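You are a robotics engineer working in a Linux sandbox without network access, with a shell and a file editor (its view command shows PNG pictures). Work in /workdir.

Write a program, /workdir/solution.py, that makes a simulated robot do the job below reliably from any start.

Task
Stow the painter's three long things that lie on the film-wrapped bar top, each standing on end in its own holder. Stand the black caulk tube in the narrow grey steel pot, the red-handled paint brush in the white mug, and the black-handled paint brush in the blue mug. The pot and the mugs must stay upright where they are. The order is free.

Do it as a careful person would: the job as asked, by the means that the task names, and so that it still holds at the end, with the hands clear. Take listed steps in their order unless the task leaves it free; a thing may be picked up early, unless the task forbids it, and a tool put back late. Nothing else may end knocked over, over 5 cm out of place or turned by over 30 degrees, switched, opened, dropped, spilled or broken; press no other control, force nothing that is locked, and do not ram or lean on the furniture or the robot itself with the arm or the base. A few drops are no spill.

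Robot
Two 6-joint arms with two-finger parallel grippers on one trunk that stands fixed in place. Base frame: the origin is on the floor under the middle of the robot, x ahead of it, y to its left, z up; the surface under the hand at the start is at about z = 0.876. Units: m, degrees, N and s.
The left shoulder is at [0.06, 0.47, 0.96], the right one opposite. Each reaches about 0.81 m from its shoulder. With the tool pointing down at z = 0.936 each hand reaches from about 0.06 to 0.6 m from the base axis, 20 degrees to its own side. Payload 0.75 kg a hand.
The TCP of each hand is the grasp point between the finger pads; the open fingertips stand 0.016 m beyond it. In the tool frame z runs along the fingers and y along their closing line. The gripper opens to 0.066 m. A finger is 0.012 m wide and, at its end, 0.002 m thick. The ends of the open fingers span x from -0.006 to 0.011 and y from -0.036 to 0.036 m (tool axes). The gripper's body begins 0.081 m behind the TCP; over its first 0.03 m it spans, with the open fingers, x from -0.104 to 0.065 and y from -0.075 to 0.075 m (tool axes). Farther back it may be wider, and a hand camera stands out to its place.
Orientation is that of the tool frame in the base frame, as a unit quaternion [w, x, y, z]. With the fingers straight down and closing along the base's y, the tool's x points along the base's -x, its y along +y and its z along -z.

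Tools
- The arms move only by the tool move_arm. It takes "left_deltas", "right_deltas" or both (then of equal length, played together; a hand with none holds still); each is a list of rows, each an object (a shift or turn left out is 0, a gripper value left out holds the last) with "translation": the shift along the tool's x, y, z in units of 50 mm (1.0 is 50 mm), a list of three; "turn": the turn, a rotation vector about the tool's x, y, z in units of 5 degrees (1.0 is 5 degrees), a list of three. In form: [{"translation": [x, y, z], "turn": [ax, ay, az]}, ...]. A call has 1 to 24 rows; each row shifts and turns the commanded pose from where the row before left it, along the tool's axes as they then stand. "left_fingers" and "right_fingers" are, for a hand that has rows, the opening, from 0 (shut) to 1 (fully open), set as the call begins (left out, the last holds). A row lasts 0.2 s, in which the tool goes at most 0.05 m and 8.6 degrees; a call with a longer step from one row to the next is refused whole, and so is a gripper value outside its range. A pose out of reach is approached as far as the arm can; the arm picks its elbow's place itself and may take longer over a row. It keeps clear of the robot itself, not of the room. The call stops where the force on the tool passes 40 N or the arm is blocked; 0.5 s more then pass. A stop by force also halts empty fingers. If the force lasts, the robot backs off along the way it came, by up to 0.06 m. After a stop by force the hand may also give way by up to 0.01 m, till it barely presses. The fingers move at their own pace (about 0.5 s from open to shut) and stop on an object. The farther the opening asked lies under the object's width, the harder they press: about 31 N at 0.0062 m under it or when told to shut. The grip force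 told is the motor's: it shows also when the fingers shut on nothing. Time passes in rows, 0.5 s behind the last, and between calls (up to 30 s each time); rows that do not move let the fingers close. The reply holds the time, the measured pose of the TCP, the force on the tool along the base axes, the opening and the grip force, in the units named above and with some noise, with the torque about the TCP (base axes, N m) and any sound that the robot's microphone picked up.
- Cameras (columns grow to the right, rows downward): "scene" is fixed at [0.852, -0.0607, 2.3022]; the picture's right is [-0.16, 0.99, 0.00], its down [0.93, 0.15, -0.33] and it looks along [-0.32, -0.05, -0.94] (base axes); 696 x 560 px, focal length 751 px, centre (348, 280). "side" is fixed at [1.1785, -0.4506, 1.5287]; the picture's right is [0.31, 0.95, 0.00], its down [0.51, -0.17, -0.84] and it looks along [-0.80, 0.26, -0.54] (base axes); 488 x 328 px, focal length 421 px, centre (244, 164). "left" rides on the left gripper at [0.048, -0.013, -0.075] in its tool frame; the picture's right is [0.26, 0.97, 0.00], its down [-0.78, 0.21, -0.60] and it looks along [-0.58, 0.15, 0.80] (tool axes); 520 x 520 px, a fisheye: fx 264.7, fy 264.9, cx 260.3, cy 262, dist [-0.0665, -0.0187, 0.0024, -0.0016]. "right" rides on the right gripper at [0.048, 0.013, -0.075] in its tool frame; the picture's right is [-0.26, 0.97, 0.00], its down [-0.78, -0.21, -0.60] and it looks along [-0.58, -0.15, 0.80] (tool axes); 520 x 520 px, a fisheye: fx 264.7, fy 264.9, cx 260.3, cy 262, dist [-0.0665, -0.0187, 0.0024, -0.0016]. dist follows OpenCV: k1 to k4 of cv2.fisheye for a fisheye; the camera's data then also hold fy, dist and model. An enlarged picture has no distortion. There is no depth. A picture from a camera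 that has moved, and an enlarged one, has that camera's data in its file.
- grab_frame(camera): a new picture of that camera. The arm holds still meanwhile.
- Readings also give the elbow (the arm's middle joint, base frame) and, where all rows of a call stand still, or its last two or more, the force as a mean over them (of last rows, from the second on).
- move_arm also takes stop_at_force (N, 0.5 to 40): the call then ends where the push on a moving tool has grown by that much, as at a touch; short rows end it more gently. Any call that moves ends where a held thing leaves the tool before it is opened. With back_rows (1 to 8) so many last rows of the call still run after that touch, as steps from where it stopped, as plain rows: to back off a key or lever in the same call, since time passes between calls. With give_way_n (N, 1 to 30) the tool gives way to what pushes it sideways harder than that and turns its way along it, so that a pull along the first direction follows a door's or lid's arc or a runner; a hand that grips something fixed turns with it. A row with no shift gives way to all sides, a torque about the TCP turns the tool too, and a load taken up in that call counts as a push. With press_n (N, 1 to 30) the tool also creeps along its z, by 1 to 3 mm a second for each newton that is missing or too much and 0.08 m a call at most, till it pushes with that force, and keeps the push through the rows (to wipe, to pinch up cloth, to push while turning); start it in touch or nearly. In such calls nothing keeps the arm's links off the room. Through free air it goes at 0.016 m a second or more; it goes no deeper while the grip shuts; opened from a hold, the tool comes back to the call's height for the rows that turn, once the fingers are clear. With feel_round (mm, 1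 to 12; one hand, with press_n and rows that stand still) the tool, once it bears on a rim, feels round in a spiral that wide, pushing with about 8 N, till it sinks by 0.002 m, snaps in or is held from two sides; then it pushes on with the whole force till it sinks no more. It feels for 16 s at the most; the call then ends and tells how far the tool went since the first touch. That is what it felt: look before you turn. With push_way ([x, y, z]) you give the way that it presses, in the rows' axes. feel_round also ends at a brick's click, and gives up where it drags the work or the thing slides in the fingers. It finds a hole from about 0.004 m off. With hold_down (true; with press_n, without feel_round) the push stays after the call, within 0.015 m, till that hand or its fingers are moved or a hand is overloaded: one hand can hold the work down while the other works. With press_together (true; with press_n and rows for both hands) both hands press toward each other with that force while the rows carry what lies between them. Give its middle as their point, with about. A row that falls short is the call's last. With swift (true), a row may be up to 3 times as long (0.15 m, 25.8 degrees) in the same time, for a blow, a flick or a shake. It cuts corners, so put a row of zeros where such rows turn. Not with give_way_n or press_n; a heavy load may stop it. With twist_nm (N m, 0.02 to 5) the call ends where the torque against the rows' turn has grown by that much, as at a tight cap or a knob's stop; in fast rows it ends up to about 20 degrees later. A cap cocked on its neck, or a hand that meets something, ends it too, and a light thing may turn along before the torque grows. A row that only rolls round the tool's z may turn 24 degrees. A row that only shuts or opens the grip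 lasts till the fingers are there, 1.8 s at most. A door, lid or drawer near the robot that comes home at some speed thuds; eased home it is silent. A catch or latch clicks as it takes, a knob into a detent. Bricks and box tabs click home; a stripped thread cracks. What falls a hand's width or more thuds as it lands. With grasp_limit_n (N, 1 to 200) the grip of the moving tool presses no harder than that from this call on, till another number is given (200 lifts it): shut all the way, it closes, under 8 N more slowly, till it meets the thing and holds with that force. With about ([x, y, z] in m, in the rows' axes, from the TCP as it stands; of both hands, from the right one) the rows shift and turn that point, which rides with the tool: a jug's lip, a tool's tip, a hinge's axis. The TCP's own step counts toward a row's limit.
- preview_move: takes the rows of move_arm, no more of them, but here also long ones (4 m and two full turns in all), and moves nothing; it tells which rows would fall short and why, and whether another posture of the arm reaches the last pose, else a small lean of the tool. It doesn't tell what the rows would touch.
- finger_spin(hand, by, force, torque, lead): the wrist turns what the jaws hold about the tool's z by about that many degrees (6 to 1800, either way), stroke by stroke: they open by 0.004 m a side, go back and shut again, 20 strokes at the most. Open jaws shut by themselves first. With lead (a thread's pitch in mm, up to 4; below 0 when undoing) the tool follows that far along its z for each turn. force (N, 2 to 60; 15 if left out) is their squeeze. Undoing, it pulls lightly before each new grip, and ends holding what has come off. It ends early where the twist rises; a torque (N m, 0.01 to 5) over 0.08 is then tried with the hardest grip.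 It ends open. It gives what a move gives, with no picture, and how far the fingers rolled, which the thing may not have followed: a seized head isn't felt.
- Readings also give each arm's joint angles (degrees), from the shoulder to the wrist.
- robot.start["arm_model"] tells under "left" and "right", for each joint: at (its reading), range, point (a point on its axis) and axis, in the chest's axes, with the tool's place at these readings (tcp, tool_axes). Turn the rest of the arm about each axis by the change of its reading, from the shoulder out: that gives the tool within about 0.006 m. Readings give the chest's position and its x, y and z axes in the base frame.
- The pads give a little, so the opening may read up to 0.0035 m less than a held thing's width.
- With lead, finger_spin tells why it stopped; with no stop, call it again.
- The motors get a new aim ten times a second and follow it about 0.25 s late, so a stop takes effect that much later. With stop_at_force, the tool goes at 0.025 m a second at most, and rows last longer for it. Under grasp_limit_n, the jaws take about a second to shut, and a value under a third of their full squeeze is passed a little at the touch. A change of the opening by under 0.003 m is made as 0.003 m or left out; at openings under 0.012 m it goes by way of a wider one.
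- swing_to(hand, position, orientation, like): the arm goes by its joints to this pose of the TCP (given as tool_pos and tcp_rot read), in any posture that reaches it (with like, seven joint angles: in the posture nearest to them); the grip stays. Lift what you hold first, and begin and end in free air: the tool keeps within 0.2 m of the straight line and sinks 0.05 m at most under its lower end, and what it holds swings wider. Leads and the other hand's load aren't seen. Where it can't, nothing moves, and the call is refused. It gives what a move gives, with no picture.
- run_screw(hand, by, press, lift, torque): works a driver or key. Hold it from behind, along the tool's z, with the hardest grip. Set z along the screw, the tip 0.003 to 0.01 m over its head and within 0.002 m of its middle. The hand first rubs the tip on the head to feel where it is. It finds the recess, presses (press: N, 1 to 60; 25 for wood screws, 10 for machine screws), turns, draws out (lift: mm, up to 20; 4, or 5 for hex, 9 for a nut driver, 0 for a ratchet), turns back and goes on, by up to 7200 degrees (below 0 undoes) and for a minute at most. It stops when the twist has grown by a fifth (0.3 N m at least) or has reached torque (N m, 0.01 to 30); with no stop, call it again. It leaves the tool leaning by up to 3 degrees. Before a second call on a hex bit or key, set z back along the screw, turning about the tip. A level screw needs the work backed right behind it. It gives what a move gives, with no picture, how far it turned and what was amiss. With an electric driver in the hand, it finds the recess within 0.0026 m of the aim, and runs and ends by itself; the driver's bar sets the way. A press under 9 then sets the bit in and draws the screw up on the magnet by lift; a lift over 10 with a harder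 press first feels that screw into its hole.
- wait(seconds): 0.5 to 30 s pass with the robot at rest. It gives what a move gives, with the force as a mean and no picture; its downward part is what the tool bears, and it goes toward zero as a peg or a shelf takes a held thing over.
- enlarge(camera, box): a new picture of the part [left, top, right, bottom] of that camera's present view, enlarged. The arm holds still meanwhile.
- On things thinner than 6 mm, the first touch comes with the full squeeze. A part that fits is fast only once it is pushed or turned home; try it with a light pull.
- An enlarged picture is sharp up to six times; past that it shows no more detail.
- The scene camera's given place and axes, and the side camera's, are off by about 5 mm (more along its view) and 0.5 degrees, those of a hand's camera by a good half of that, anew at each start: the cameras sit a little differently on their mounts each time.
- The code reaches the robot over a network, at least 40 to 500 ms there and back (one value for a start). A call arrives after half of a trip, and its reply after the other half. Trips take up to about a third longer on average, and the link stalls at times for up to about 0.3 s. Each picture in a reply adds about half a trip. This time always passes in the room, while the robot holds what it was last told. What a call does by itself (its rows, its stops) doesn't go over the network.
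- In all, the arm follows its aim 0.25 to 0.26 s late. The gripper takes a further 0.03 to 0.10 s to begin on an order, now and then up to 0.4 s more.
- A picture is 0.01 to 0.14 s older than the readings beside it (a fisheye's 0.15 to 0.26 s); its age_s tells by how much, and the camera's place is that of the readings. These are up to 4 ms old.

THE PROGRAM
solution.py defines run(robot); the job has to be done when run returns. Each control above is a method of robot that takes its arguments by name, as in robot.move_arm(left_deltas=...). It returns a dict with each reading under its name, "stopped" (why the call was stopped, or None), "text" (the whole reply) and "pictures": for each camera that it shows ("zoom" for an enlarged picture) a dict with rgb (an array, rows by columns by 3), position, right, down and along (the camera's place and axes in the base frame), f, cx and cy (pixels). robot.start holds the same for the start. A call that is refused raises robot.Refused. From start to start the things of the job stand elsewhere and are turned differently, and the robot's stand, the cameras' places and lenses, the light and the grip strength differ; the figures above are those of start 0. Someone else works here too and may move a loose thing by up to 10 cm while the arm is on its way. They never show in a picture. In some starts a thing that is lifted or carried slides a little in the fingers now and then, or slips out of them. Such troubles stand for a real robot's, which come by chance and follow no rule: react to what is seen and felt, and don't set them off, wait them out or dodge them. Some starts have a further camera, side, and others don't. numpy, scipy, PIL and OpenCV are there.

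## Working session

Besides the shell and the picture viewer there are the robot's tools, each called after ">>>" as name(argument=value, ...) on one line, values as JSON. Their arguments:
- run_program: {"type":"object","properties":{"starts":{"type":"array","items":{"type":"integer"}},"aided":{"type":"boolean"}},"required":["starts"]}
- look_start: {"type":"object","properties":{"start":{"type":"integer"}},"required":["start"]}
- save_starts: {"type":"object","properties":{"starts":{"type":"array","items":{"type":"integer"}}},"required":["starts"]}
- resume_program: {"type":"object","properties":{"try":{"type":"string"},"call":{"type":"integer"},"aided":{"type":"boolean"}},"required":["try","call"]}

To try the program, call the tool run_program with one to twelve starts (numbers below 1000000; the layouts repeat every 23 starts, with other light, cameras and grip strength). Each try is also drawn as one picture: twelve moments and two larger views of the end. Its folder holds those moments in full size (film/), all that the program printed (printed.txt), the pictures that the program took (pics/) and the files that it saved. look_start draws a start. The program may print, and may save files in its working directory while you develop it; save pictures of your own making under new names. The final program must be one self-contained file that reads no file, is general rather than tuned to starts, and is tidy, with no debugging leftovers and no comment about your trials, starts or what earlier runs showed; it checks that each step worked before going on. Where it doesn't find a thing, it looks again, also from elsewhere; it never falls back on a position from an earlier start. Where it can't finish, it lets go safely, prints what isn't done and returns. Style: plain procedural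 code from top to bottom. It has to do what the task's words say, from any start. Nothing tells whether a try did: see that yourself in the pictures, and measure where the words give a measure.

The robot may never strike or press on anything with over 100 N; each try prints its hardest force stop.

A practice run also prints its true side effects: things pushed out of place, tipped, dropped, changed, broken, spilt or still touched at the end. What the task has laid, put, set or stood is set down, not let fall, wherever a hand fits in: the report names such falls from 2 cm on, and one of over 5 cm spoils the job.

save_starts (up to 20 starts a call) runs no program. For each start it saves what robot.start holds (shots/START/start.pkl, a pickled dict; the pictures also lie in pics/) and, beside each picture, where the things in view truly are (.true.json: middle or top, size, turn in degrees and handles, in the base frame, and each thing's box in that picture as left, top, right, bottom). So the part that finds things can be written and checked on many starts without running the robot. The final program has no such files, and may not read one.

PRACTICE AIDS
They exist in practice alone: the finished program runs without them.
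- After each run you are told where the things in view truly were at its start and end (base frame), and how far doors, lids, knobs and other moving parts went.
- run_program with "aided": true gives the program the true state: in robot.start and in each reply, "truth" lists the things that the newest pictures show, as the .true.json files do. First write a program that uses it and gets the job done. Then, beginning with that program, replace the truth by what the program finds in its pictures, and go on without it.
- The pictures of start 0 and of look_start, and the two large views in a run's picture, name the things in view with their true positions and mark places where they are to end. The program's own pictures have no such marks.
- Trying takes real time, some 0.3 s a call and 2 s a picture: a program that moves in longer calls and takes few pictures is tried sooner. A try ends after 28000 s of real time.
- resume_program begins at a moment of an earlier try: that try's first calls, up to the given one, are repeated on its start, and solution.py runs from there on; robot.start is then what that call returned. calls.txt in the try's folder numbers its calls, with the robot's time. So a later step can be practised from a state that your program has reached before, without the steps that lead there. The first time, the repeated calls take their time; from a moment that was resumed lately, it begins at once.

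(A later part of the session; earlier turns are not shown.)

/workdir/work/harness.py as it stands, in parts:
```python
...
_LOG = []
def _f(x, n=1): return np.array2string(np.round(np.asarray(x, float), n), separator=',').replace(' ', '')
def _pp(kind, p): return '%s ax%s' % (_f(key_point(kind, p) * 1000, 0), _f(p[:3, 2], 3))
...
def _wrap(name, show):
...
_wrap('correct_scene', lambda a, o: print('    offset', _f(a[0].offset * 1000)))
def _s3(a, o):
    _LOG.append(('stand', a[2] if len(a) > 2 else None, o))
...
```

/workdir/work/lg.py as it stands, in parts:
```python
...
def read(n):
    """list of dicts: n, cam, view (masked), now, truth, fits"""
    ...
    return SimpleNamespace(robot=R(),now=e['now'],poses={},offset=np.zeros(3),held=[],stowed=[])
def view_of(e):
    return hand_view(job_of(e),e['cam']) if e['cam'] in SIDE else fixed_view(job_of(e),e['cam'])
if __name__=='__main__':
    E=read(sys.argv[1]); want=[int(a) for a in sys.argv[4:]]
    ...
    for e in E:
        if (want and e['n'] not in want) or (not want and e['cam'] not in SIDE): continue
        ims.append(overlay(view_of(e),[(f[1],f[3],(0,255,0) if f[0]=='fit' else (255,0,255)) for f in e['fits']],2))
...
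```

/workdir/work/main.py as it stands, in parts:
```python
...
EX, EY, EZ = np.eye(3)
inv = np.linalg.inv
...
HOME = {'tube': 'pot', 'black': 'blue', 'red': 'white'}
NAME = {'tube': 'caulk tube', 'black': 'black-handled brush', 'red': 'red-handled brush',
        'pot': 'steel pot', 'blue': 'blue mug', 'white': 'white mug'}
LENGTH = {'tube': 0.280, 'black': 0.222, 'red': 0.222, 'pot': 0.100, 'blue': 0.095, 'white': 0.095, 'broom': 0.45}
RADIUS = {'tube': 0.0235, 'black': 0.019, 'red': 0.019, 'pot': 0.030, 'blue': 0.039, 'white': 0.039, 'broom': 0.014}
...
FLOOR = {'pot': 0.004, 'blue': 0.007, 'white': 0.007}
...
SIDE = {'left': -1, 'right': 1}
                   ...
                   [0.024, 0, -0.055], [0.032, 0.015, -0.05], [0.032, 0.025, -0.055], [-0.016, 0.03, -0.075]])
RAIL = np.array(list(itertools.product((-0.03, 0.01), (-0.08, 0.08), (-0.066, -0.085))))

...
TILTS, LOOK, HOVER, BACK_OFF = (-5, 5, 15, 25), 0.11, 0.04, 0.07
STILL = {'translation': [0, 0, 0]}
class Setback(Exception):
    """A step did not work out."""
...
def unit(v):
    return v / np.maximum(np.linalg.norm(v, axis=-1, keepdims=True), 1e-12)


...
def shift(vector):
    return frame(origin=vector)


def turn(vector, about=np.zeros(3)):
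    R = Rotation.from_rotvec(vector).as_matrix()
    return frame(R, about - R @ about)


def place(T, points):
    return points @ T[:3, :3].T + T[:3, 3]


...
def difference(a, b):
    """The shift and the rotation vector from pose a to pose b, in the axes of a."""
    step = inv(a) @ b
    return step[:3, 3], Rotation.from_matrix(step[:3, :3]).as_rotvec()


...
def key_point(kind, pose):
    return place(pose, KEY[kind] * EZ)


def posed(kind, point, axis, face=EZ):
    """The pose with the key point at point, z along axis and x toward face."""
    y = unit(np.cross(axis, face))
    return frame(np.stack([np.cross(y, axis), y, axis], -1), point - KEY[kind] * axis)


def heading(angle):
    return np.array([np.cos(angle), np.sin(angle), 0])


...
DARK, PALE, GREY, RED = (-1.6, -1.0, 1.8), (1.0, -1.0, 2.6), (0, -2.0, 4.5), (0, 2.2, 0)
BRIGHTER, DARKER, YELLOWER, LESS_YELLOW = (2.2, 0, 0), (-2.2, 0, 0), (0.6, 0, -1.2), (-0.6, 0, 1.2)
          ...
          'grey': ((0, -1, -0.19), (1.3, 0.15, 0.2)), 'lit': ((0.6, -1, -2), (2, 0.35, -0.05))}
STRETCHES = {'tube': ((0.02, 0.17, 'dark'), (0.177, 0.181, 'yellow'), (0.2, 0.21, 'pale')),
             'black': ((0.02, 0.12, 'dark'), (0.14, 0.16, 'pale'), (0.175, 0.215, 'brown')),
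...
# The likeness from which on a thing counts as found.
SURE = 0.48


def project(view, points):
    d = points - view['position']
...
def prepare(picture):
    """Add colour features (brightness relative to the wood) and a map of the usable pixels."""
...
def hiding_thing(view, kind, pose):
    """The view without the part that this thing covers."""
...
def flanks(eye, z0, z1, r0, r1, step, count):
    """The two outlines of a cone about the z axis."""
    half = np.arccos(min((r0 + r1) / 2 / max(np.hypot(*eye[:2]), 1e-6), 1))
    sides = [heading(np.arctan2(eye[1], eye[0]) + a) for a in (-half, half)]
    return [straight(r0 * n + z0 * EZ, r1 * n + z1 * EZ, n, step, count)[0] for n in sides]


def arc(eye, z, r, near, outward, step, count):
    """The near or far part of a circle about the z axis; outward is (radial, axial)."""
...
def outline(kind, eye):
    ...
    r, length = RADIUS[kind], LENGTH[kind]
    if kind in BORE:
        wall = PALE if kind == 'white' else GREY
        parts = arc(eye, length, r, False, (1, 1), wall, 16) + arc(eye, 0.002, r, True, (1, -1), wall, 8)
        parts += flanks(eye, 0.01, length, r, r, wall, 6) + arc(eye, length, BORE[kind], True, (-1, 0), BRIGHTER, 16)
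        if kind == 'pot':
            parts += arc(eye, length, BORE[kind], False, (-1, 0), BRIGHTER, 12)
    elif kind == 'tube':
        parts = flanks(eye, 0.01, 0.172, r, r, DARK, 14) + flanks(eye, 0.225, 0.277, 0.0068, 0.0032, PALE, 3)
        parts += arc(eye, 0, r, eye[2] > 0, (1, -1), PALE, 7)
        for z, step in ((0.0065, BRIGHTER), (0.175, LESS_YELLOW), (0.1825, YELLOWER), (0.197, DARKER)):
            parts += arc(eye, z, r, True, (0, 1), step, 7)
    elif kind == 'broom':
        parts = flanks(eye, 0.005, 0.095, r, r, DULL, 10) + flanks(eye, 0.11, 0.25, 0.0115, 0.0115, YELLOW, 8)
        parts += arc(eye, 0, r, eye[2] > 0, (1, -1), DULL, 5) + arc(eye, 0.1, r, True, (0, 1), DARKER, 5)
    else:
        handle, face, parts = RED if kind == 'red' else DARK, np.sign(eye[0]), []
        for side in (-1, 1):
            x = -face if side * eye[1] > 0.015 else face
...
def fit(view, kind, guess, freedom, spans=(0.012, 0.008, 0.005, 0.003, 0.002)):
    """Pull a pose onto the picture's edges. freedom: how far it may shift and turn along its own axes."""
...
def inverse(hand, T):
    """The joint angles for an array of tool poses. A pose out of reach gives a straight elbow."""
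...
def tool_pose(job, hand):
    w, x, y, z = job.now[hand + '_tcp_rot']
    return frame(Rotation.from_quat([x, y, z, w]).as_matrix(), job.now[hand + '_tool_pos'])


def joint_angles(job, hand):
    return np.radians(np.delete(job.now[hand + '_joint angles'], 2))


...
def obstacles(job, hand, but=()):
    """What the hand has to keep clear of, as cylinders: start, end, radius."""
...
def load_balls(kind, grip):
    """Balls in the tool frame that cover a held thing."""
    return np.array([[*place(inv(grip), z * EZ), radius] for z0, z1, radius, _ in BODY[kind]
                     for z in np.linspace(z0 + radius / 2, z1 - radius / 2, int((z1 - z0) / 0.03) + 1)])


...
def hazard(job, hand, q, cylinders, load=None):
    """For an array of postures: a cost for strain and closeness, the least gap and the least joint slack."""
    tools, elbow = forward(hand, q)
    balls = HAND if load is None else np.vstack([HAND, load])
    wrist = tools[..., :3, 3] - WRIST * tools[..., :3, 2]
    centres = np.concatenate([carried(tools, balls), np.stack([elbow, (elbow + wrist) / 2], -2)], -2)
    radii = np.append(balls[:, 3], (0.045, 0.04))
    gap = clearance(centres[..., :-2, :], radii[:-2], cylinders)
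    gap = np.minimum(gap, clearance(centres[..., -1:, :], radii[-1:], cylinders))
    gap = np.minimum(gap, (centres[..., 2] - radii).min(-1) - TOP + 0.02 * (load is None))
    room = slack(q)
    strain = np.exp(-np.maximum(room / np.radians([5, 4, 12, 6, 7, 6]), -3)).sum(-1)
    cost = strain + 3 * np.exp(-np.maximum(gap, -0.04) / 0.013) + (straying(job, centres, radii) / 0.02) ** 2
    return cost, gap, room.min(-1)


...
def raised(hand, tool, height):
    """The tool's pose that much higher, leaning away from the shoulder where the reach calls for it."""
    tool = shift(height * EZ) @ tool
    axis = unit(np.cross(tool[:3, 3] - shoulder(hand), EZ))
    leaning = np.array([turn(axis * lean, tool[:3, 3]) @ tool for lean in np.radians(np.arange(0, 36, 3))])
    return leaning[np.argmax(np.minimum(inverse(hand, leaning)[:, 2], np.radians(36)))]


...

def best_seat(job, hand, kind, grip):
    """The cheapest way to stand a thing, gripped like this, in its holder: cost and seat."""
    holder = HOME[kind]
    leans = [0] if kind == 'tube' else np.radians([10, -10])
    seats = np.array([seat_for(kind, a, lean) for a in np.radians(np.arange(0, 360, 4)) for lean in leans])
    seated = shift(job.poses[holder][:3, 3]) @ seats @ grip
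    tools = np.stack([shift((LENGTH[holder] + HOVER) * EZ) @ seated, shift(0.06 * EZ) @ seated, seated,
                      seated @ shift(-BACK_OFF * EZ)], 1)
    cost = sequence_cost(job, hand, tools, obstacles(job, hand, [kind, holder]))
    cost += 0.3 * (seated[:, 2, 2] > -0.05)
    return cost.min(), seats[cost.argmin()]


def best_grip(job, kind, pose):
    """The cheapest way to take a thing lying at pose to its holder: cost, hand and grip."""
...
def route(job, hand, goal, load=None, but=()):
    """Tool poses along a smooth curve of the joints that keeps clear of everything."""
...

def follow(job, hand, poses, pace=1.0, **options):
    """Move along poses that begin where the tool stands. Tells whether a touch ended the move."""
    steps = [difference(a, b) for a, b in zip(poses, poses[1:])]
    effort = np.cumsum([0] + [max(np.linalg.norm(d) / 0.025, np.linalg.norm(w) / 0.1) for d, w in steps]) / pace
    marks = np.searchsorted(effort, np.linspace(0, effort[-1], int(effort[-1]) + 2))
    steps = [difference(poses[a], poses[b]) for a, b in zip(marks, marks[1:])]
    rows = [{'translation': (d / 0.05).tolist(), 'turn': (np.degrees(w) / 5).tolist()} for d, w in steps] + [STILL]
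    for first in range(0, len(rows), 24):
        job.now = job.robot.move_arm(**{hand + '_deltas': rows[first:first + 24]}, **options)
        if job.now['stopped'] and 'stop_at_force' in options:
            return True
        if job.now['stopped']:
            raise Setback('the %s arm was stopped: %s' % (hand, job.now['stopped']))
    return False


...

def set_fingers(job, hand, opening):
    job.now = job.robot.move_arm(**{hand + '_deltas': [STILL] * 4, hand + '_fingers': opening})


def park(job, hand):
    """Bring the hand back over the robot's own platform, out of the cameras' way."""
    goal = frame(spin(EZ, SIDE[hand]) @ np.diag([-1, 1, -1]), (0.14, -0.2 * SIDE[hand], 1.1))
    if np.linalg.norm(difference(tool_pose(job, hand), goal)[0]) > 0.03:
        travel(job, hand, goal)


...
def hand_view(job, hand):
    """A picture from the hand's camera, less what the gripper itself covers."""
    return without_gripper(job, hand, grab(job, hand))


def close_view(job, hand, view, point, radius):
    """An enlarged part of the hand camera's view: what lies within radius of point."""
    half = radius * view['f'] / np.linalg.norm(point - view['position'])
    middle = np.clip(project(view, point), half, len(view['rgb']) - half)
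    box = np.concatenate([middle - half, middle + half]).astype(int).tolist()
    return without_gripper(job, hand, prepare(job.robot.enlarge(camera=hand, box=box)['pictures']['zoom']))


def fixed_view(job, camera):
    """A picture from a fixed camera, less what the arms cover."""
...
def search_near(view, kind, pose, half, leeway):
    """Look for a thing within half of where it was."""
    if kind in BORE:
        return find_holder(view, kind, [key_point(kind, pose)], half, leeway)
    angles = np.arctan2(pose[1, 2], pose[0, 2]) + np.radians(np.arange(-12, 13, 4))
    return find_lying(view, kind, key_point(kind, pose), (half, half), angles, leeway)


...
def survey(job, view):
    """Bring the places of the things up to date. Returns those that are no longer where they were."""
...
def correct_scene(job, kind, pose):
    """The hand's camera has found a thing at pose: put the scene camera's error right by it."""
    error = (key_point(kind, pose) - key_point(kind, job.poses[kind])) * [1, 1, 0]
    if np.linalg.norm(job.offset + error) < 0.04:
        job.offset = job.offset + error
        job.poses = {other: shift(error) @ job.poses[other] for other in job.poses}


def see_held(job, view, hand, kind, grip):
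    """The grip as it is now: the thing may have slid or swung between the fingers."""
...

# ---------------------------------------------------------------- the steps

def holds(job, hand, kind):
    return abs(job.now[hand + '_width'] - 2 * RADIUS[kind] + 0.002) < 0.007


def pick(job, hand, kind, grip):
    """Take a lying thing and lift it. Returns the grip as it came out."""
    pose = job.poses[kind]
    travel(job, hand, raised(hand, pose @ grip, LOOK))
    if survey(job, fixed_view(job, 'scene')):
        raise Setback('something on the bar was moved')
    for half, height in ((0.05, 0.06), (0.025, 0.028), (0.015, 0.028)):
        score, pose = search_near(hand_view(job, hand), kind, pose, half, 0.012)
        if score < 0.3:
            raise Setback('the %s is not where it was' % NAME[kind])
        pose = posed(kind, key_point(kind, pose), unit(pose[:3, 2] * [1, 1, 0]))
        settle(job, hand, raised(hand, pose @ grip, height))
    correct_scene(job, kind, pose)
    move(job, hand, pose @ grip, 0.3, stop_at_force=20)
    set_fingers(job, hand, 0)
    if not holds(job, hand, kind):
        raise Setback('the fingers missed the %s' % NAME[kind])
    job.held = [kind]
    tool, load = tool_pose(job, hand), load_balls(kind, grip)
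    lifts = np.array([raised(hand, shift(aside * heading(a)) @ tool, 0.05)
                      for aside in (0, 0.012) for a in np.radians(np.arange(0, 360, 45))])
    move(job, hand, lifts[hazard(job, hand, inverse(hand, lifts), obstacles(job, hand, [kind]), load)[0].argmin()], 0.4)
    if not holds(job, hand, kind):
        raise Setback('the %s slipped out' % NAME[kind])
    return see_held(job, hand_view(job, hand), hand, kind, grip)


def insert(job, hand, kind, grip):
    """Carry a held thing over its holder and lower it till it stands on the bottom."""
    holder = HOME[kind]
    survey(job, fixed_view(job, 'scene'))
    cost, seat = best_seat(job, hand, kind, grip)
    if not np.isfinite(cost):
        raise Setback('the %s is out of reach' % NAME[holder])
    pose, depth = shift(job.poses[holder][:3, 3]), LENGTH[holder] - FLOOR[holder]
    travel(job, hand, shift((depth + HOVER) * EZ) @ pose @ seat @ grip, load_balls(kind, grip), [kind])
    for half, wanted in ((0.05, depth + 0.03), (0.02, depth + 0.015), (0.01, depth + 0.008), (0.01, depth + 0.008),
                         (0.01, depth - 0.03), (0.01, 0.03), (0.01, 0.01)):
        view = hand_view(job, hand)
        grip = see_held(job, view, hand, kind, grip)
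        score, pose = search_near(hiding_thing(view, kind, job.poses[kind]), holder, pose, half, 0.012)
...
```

View /workdir/work/a.png

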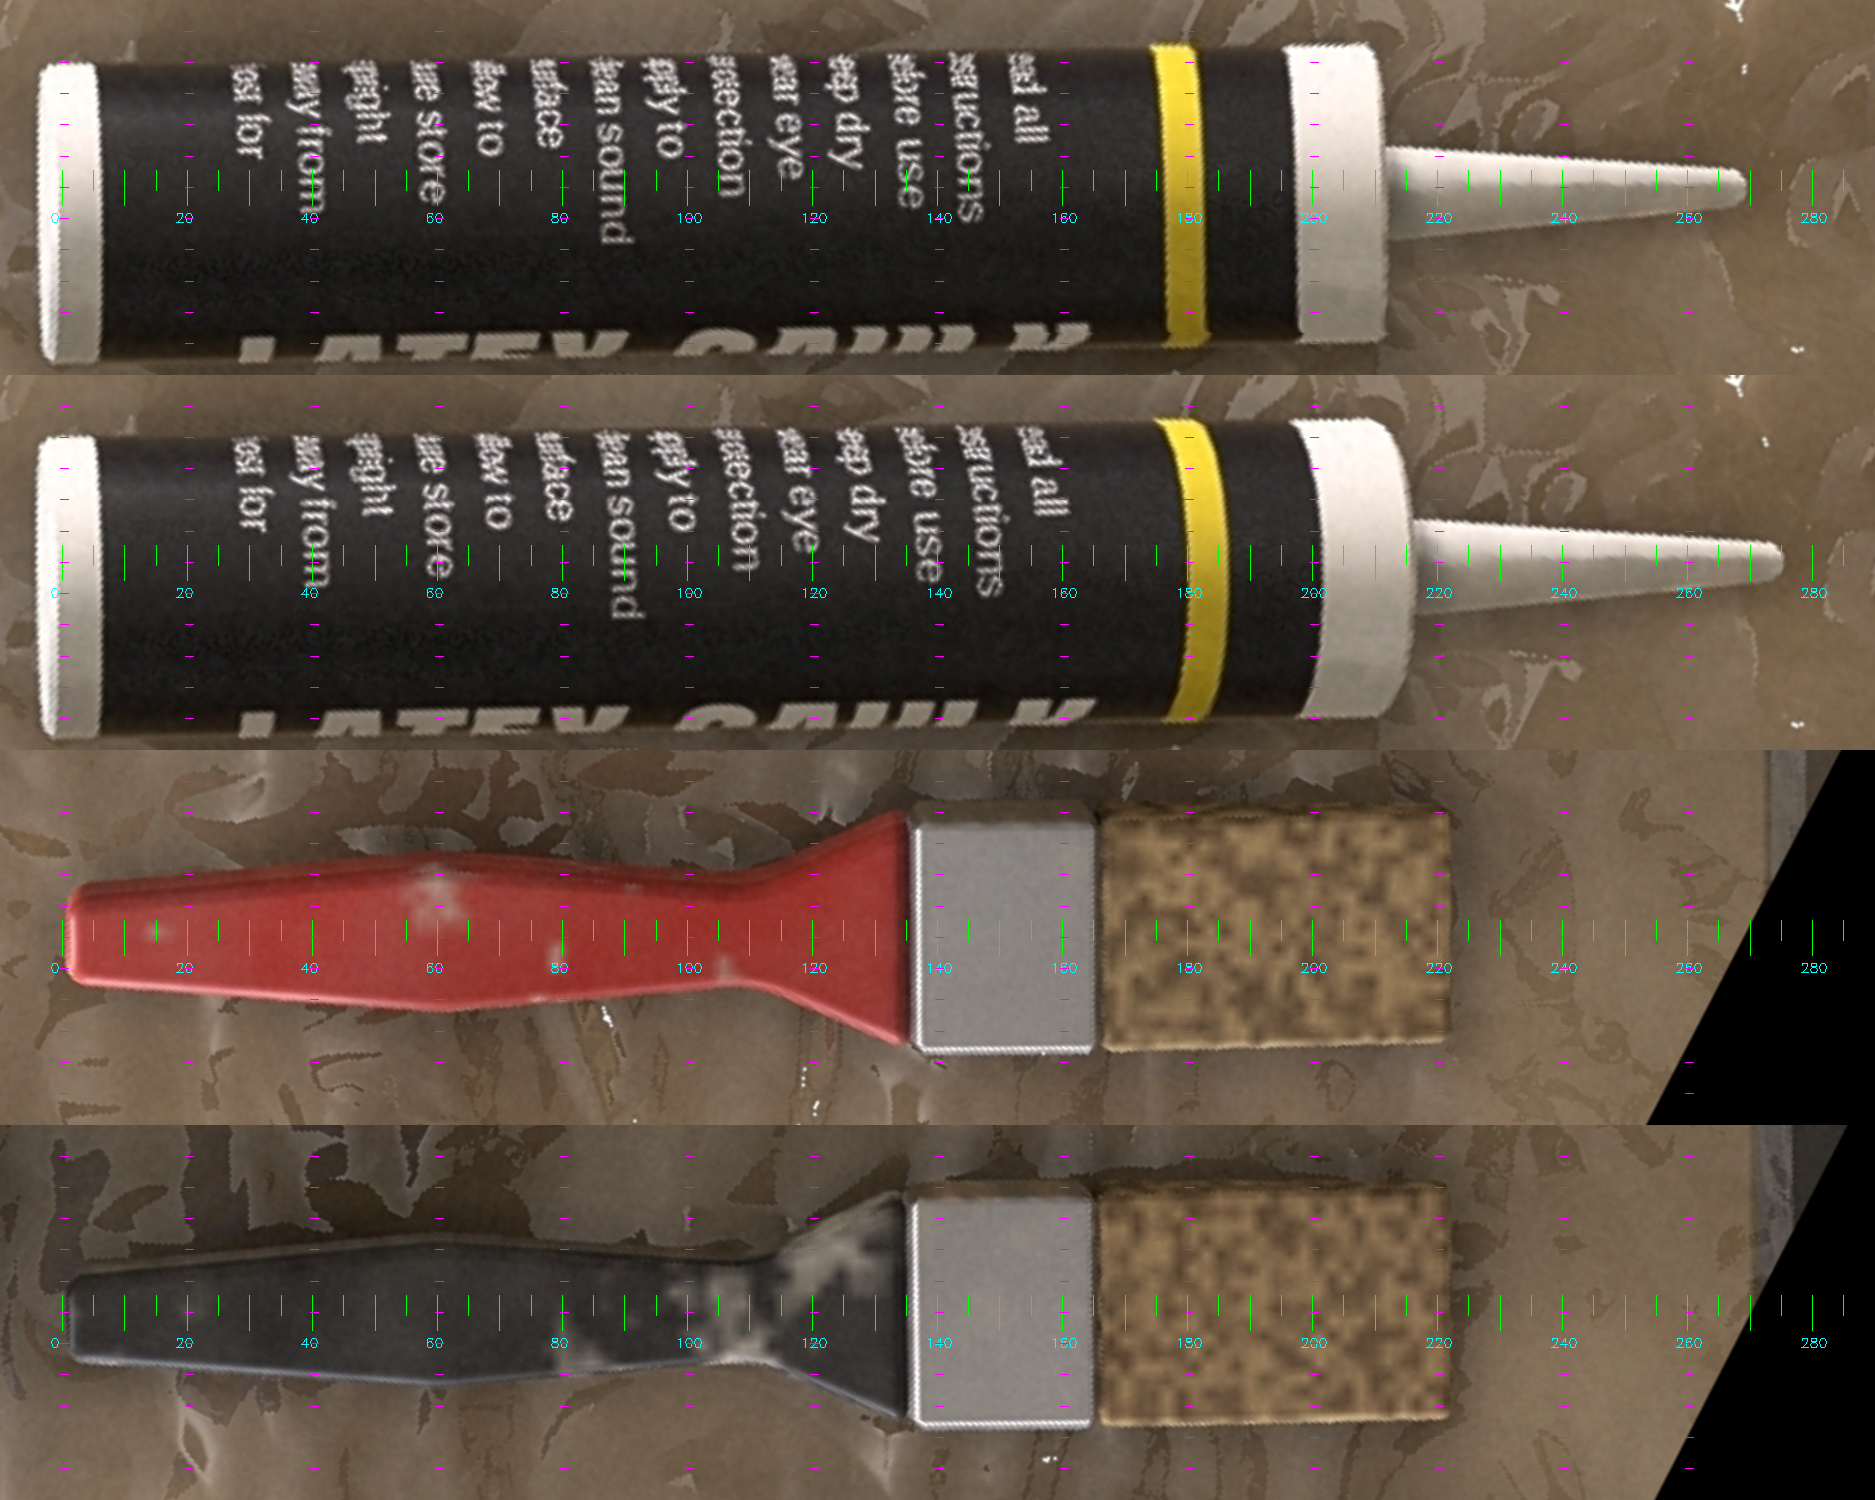

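```bash
cd /workdir/work; python3 - <<'E'
s=open('main.py').read()
def rep(a,b,n=1):
    global s
    assert s.count(a)>=1,a
    s=s.replace(a,b)
rep("flanks(eye, 0.01, 0.172, r, r, DARK, 14) + flanks(eye, 0.225, 0.277, 0.0068, 0.0032, PALE, 3)","flanks(eye, 0.012, 0.176, r, r, DARK, 14) + flanks(eye, 0.225, 0.277, 0.0068, 0.0032, PALE, 3)")
rep("parts += arc(eye, 0, r, eye[2] > 0, (1, -1), PALE, 7)","parts += arc(eye, 0.001, r, eye[2] > 0, (1, -1), PALE, 9)")
rep("((0.0065, BRIGHTER), (0.175, LESS_YELLOW), (0.1825, YELLOWER), (0.197, DARKER))","((0.0098, BRIGHTER), (0.1797, LESS_YELLOW), (0.1862, YELLOWER), (0.2008, DARKER))")
rep("(0.177, 0.181, 'yellow'), (0.2, 0.21, 'pale')","(0.181, 0.185, 'yellow'), (0.203, 0.213, 'pale')")
rep("0.212","0.215")
rep("(0.01, 0.1), ","(0.01, 0.1), ") if 0 else None
rep("RAIL = np.array(list(itertools.product((-0.03, 0.01), (-0.08, 0.08), (-0.066, -0.085))))","RAIL = np.array(list(itertools.product((-0.03, 0.01), (-0.08, 0.08), (-0.074, -0.085))))")
rep("""    strain = np.exp(-np.maximum(room / np.radians([5, 4, 12, 6, 7, 6]), -3)).sum(-1)
""","""    strain = np.exp(-np.maximum(room / np.radians([5, 4, 6, 6, 7, 6]), -3)).sum(-1)
    strain += 0.4 * np.exp((np.radians(45) - q[..., 2]) / np.radians(14))
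""")
rep("""    tools = np.stack([shift((LENGTH[holder] + HOVER) * EZ) @ seated, shift(0.06 * EZ) @ seated, seated,
                      seated @ shift(-BACK_OFF * EZ)], 1)""","""    over = shift((LENGTH[holder] + HOVER) * EZ) @ seated
    tools = np.stack([over @ peek(hand, kind), over, shift(0.06 * EZ) @ seated, seated, seated @ shift(-BACK_OFF * EZ)], 1)""")
rep('''def best_seat(''','''def peek(hand, kind):
    """The tool's step aside that lets its camera see the holder past a thick thing."""
    return shift(np.array([0, 0.055 * SIDE[hand], -0.025]) * (kind == 'tube'))


def best_seat(''')
a=s.index('def follow('); b=s.index('def set_fingers(')
s=s[:a]+'''def holds(job, hand, kind):
    return abs(job.now[hand + '_width'] - 2 * RADIUS[kind] + 0.002) < 0.007


def follow(job, hand, poses, pace):
    """Move along poses that begin where the tool stands. Tells whether it went the whole way."""
    steps = [difference(a, b) for a, b in zip(poses, poses[1:])]
    effort = np.cumsum([0] + [max(np.linalg.norm(d) / 0.025, np.linalg.norm(w) / 0.1) for d, w in steps]) / pace
    marks = np.searchsorted(effort, np.linspace(0, effort[-1], int(effort[-1]) + 2))
    steps = [difference(poses[a], poses[b]) for a, b in zip(marks, marks[1:])]
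    rows = [{'translation': (d / 0.05).tolist(), 'turn': (np.degrees(w) / 5).tolist()} for d, w in steps] + [STILL]
    for first in range(0, len(rows), 24):
        job.now = job.robot.move_arm(**{hand + '_deltas': rows[first:first + 24]})
        if any(not holds(job, hand, kind) for kind in job.held):
            raise Setback('the %s slipped out of the fingers' % NAME[job.held[0]])
        # With the elbow nearly straight, the joints' friction alone can read as a force that stops the arm.
        if job.now['stopped'] and joint_angles(job, hand)[2] > np.radians(70):
            raise Setback('the %s arm was stopped: %s' % (hand, job.now['stopped']))
        if job.now['stopped']:
            return False
    return True


def move(job, hand, goal, pace):
    """Move straight to goal."""
    start = tool_pose(job, hand)
    d, w = difference(start, goal)
    return follow(job, hand, [start @ shift(t * d) @ turn(t * w) for t in np.linspace(0, 1, 80)], pace)


def settle(job, hand, goal, tolerance, tip=np.zeros(3), pace=0.5):
    """Move straight to goal, and go on adding what the soft, sticking joints fall short by.

    Returns how far the tip (a point in the tool frame) is still off. Against an obstacle it gives up early.
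    """
    added = np.zeros(3)
    for count in range(12):
        tool = tool_pose(job, hand)
        miss = place(goal, tip) - place(tool, tip)
        added += miss * (count > 0)
        close = np.linalg.norm(miss * [1, 1, 0.5]) < tolerance
        if close and np.linalg.norm(difference(tool, goal)[1]) < 8 * tolerance or np.linalg.norm(added) > 0.045:
            break
        move(job, hand, goal, pace)
    return np.linalg.norm(miss)


def travel(job, hand, goal, load=None, but=()):
    for pace in (1, 0.6, 0.4, 0.3):
        if follow(job, hand, route(job, hand, goal, load, but), pace):
            break
    if np.linalg.norm(difference(tool_pose(job, hand), goal)[0]) > 0.06 or settle(job, hand, goal, 0.006) > 0.025:
        raise Setback('the %s hand did not get where it should' % hand)


def touch_down(job, hand):
    """Lower the hand in small steps till it no longer sinks."""
    start, stalls = tool_pose(job, hand), 0
    for _ in range(14):
        height = tool_pose(job, hand)[2, 3]
        move(job, hand, shift((height - start[2, 3] - 0.004) * EZ) @ start, 0.2)
        stalls = stalls + 1 if height - tool_pose(job, hand)[2, 3] < 0.0016 else 0
        if stalls == 2:
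            return
    raise Setback('nothing was met on the way down')


'''+s[b:]
a=s.index('def holds(',s.index('the steps')); 
s=s[:a]+'''def pick(job, hand, kind, grip):
    """Take a lying thing and lift it. Returns the grip as it came out."""
    pose = job.poses[kind]
    travel(job, hand, raised(hand, pose @ grip, LOOK))
    if survey(job, fixed_view(job, 'scene')):
        raise Setback('something on the bar was moved')
    for half, height in ((0.05, 0.06), (0.025, 0.028), (0.015, 0.018)):
        score, pose = search_near(hand_view(job, hand), kind, pose, half, 0.012)
        if score < 0.3:
            raise Setback('the %s is not where it was' % NAME[kind])
        pose = posed(kind, key_point(kind, pose), unit(pose[:3, 2] * [1, 1, 0]))
        settle(job, hand, raised(hand, pose @ grip, height), 0.0025)
    correct_scene(job, kind, pose)
    settle(job, hand, pose @ grip, 0.0015, pace=0.25)
    set_fingers(job, hand, 0)
    if not holds(job, hand, kind):
        raise Setback('the fingers missed the %s' % NAME[kind])
    job.held = [kind]
    tool, load = tool_pose(job, hand), load_balls(kind, grip)
    lifts = np.array([raised(hand, shift(aside * heading(a)) @ tool, 0.06)
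                      for aside in (0, 0.015) for a in np.radians(np.arange(0, 360, 45))])
    costs = hazard(job, hand, inverse(hand, lifts), obstacles(job, hand, [kind]), load)[0]
    settle(job, hand, lifts[costs.argmin()], 0.006, pace=0.4)
    return see_held(job, hand_view(job, hand), hand, kind, grip)


def sight(job, hand, kind, grip, holder_pose, first):
    """Measure the held thing and its holder in the hand's camera. Returns the grip and the holder's pose."""
    holder, view = HOME[kind], hand_view(job, hand)
    grip = see_held(job, view, hand, kind, grip)
    if first:
        score, holder_pose = search_near(hiding_thing(view, kind, job.poses[kind]), holder, holder_pose, 0.05, 0.012)
        if score < 0.4:
            raise Setback('the %s is not where it was' % NAME[holder])
    view = close_view(job, hand, view, key_point(holder, holder_pose) - 0.015 * EZ, RADIUS[holder] + 0.025)
    _, job.poses[kind] = fit(view, kind, job.poses[kind], np.array([5e-4, 5e-4, 5e-4, 0.01, 0.01, 0]), FINE)
    freedom = np.array([0.004, 0.004, 0.006, 0.03, 0.03, 0] if first else [0.004, 0.004, 3e-4, 0.001, 0.001, 0])
    score, holder_pose = fit(hiding_thing(view, kind, job.poses[kind]), holder, holder_pose, freedom, (0.006,) + FINE)
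    return inv(job.poses[kind]) @ tool_pose(job, hand), holder_pose


def insert(job, hand, kind, grip):
    """Carry a held thing over its holder and lower it till it stands on the bottom."""
    holder = HOME[kind]
    survey(job, fixed_view(job, 'scene'))
    cost, seat = best_seat(job, hand, kind, grip)
    if not np.isfinite(cost):
        raise Setback('the %s is out of reach' % NAME[holder])
    pose, depth = shift(job.poses[holder][:3, 3]), LENGTH[holder] - FLOOR[holder]
    travel(job, hand, shift((depth + HOVER) * EZ) @ pose @ seat @ grip @ peek(hand, kind), load_balls(kind, grip), [kind])
    tolerance = 0.0008 if kind == 'tube' else 0.002
    gaps = [0.03, 0.015, 0.007, -0.02, -0.055, 0.008 - depth] if kind == 'tube' else [0.02, -0.03, 0.008 - depth]
    for gap in gaps:
        grip, pose = sight(job, hand, kind, grip, pose, gap == gaps[0])
        foot = place(inv(pose), job.poses[kind][:3, 3]) - seat[:3, 3]
        aligned = pose @ shift(foot[2] * EZ) @ seat @ grip
        for height in np.linspace(foot[2], depth + gap, 2 + int((foot[2] - depth - gap) / 0.012))[1:]:
            if settle(job, hand, shift((height - foot[2]) * EZ) @ aligned, tolerance, inv(grip)[:3, 3]) > 0.008:
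                raise Setback('the %s does not go in' % NAME[kind])
    touch_down(job, hand)
    sight(job, hand, kind, grip, pose, False)
    set_fingers(job, hand, 1)
    job.held, job.stowed = [], job.stowed + [kind]
    job.poses[kind] = shift(job.poses[holder][:3, 3]) @ seat
    settle(job, hand, tool_pose(job, hand) @ shift(-BACK_OFF * EZ), 0.008)
    hand_view(job, hand)


def run(robot):
    job = SimpleNamespace(robot=robot, now=robot.start, poses={}, offset=np.zeros(3), held=[], stowed=[])
    for kind in HOME:
        for hand in SIDE:
            park(job, hand)
        survey(job, fixed_view(job, 'scene'))
        cost, hand, grip = best_grip(job, kind, job.poses[kind])
        grip = pick(job, hand, kind, grip)
        insert(job, hand, kind, grip)
    for hand in SIDE:
        park(job, hand)
'''
rep("SURE = 0.48\n","SURE = 0.48\n# How far from a close guess edges are sought, round by round.\nFINE = (0.004, 0.002, 0.001)\n")
open('main.py','w').write(s)
h=open('harness.py').read()
h=h.replace("def _s3(a, o):","""def _s4(a, o):
    job, kind = a[0], a[2]; p = job.poses[kind]; rel = inv(o[1]) @ p
    _LOG.append(('held', kind, 0, p)); _LOG.append(('fit', HOME[kind], 0, o[1]))
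    print('    SIGHT holder %s foot in holder %s ax %s' % (_pp(HOME[kind], o[1]), _f(rel[:3, 3] * 1000), _f(rel[:3, 2], 3)))
_wrap('sight', _s4)
def _s3(a, o):""")
open('harness.py','w').write(h)
l=open('lg.py').read()
l=l.replace("def view_of(e):\n","def view_of(e):\n    if e['cam']=='zoom': return prepare(e['pic'])\n").replace("e['cam'] not in SIDE","e['cam'] in ('scene','side')")
open('lg.py','w').write(l)
E
cat main.py harness.py > ../solution.py; python3 -c "
import sys; sys.path.insert(0,'..'); import solution"
```

```text
(no output)
```

>>> run_program(starts=[1], aided=true)

```text
start 1: the program ran to its end; ended at 120 s after 104 calls; force stops 0; side effects: caulk photo is still touched; picture: runs/009_start1/film.png
truly, at the start (base frame, m): latex caulk tube middle [0.49, -0.241, 0.903], turned 90.0 degrees; stick pot top [0.63, -0.401, 0.88], turned -83.0 degrees; sash brush middle [0.442, 0.15, 0.895], turned 180.0 degrees; mug top [0.49, 0.307, 0.883], turned 0.0 degrees; paint brush middle [0.439, 0.07, 0.895], turned -180.0 degrees; mug top [0.6, 0.06, 0.892], turned 0.0 degrees; mug middle [0.508, 0.307, 0.923], turned 0.0 degrees; mug middle [0.617, 0.06, 0.933], turned 0.0 degrees
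truly, at the end (base frame, m): latex caulk tube middle [0.635, -0.405, 1.116], turned -56.0 degrees; stick pot top [0.63, -0.401, 0.88], turned -83.0 degrees; sash brush middle [0.442, 0.15, 0.895], turned 180.0 degrees; mug top [0.49, 0.307, 0.883], turned 0.0 degrees; paint brush middle [0.439, 0.07, 0.895], turned -180.0 degrees; mug top [0.6, 0.06, 0.892], turned 0.0 degrees; stirrer pot middle [0.63, -0.402, 0.926], turned -83.0 degrees; mug middle [0.508, 0.307, 0.923], turned 0.0 degrees
38.9,-410.,1122.3] F [3.,2.,-1.] w 0.0430  
  #80 t97 right rows 2 {} pos [638.3,-410.9,1120.8] F [2.,1.,0.] w 0.0430  
  #81 t98 right rows 2 {} pos [638.9,-410.8,1119.5] F [-3.,-0.,-0.] w 0.0430  
  #82 t99 right rows 2 {} pos [639.7,-410.4,1116.2] F [-10.,-4.,-3.] w 0.0430  
  #83 t100 right rows 2 {} pos [640.,-410.2,1115.5] F [-22.,-10.,-10.] w 0.0430  
  #84 t101 right rows 2 {} pos [640.9,-409.5,1115.6] F [-2.,-1.,-3.] w 0.0430  
  #85 t102 right rows 2 {} pos [641.,-409.5,1115.4] F [9.,5.,-0.] w 0.0430  
  #86 t103 right rows 2 {} pos [639.6,-410.6,1115.9] F [-18.,-9.,-11.] w 0.0430  
  #87 t104 right rows 2 {} pos [640.1,-409.8,1116.6] F [9.,6.,-0.] w 0.0430  
  #88 picture right
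    held tube 0.53 tcp in thing [-13.2,0.8,134.3] tilt 16.1 side -2.1 foot [628.7,-396.7,982.7] ax [0.029,-0.016,0.999]
    SIGHT holder [635.,-400.,978.] ax[-0.003,0.003,1.] foot in holder [-6.1,2.8,104.9] ax [0.032,-0.014,0.999]
  #90 t106 right rows 2 {} pos [641.6,-410.7,1115.7] F [10.,4.,2.] w 0.0430  
  #91 t107 right rows 2 {} pos [641.6,-410.5,1111.1] F [3.,1.,0.] w 0.0430  
  #92 t108 right rows 2 {} pos [641.7,-410.5,1110.9] F [-9.,-3.,-4.] w 0.0430  
  #93 t109 right rows 2 {} pos [641.6,-410.6,1110.7] F [2.,2.,3.] w 0.0430  
  #94 t110 right rows 2 {} pos [641.7,-410.7,1110.7] F [10.,6.,6.] w 0.0430  
  #95 t111 right rows 2 {} pos [641.4,-410.9,1110.8] F [-11.,-6.,-2.] w 0.0430  
  #96 t112 right rows 2 {} pos [641.7,-410.8,1110.7] F [-18.,-10.,-4.] w 0.0430  
  #97 t113 right rows 2 {} pos [641.8,-410.7,1110.6] F [-3.,-0.,3.] w 0.0430  
  #98 t114 right rows 2 {} pos [642.,-410.5,1110.6] F [-9.,-2.,3.] w 0.0430  
  #99 t115 right rows 2 {} pos [642.1,-410.5,1110.3] F [-1.,1.,6.] w 0.0430  
  #100 t116 right rows 2 {} pos [642.3,-411.,1110.3] F [13.,8.,16.] w 0.0430  
  #101 t117 right rows 2 {} pos [640.6,-412.3,1110.3] F [15.,10.,21.] w 0.0430  
  #102 t118 right rows 2 {} pos [640.,-411.4,1110.1] F [-10.,-4.,14.] w 0.0430  
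  #103 t119 right rows 2 {} pos [640.4,-411.1,1109.9] F [-16.,-7.,17.] w 0.0431  
  #104 t120 right rows 2 {} pos [641.1,-410.4,1109.8] F [-5.,0.,27.] w 0.0431  
Traceback (most recent call last):
  File "solution.py", line 938, in run
    try: _run(_R(robot))
         ~~~~^^^^^^^^^^^
  File "solution.py", line 882, in run
    insert(job, hand, kind, grip)
    ~~~~~~^^^^^^^^^^^^^^^^^^^^^^^
  File "solution.py", line 864, in insert
    raise Setback('the %s does not go in' % NAME[kind])
<run_path>.Setback: the caulk tube does not go in
```

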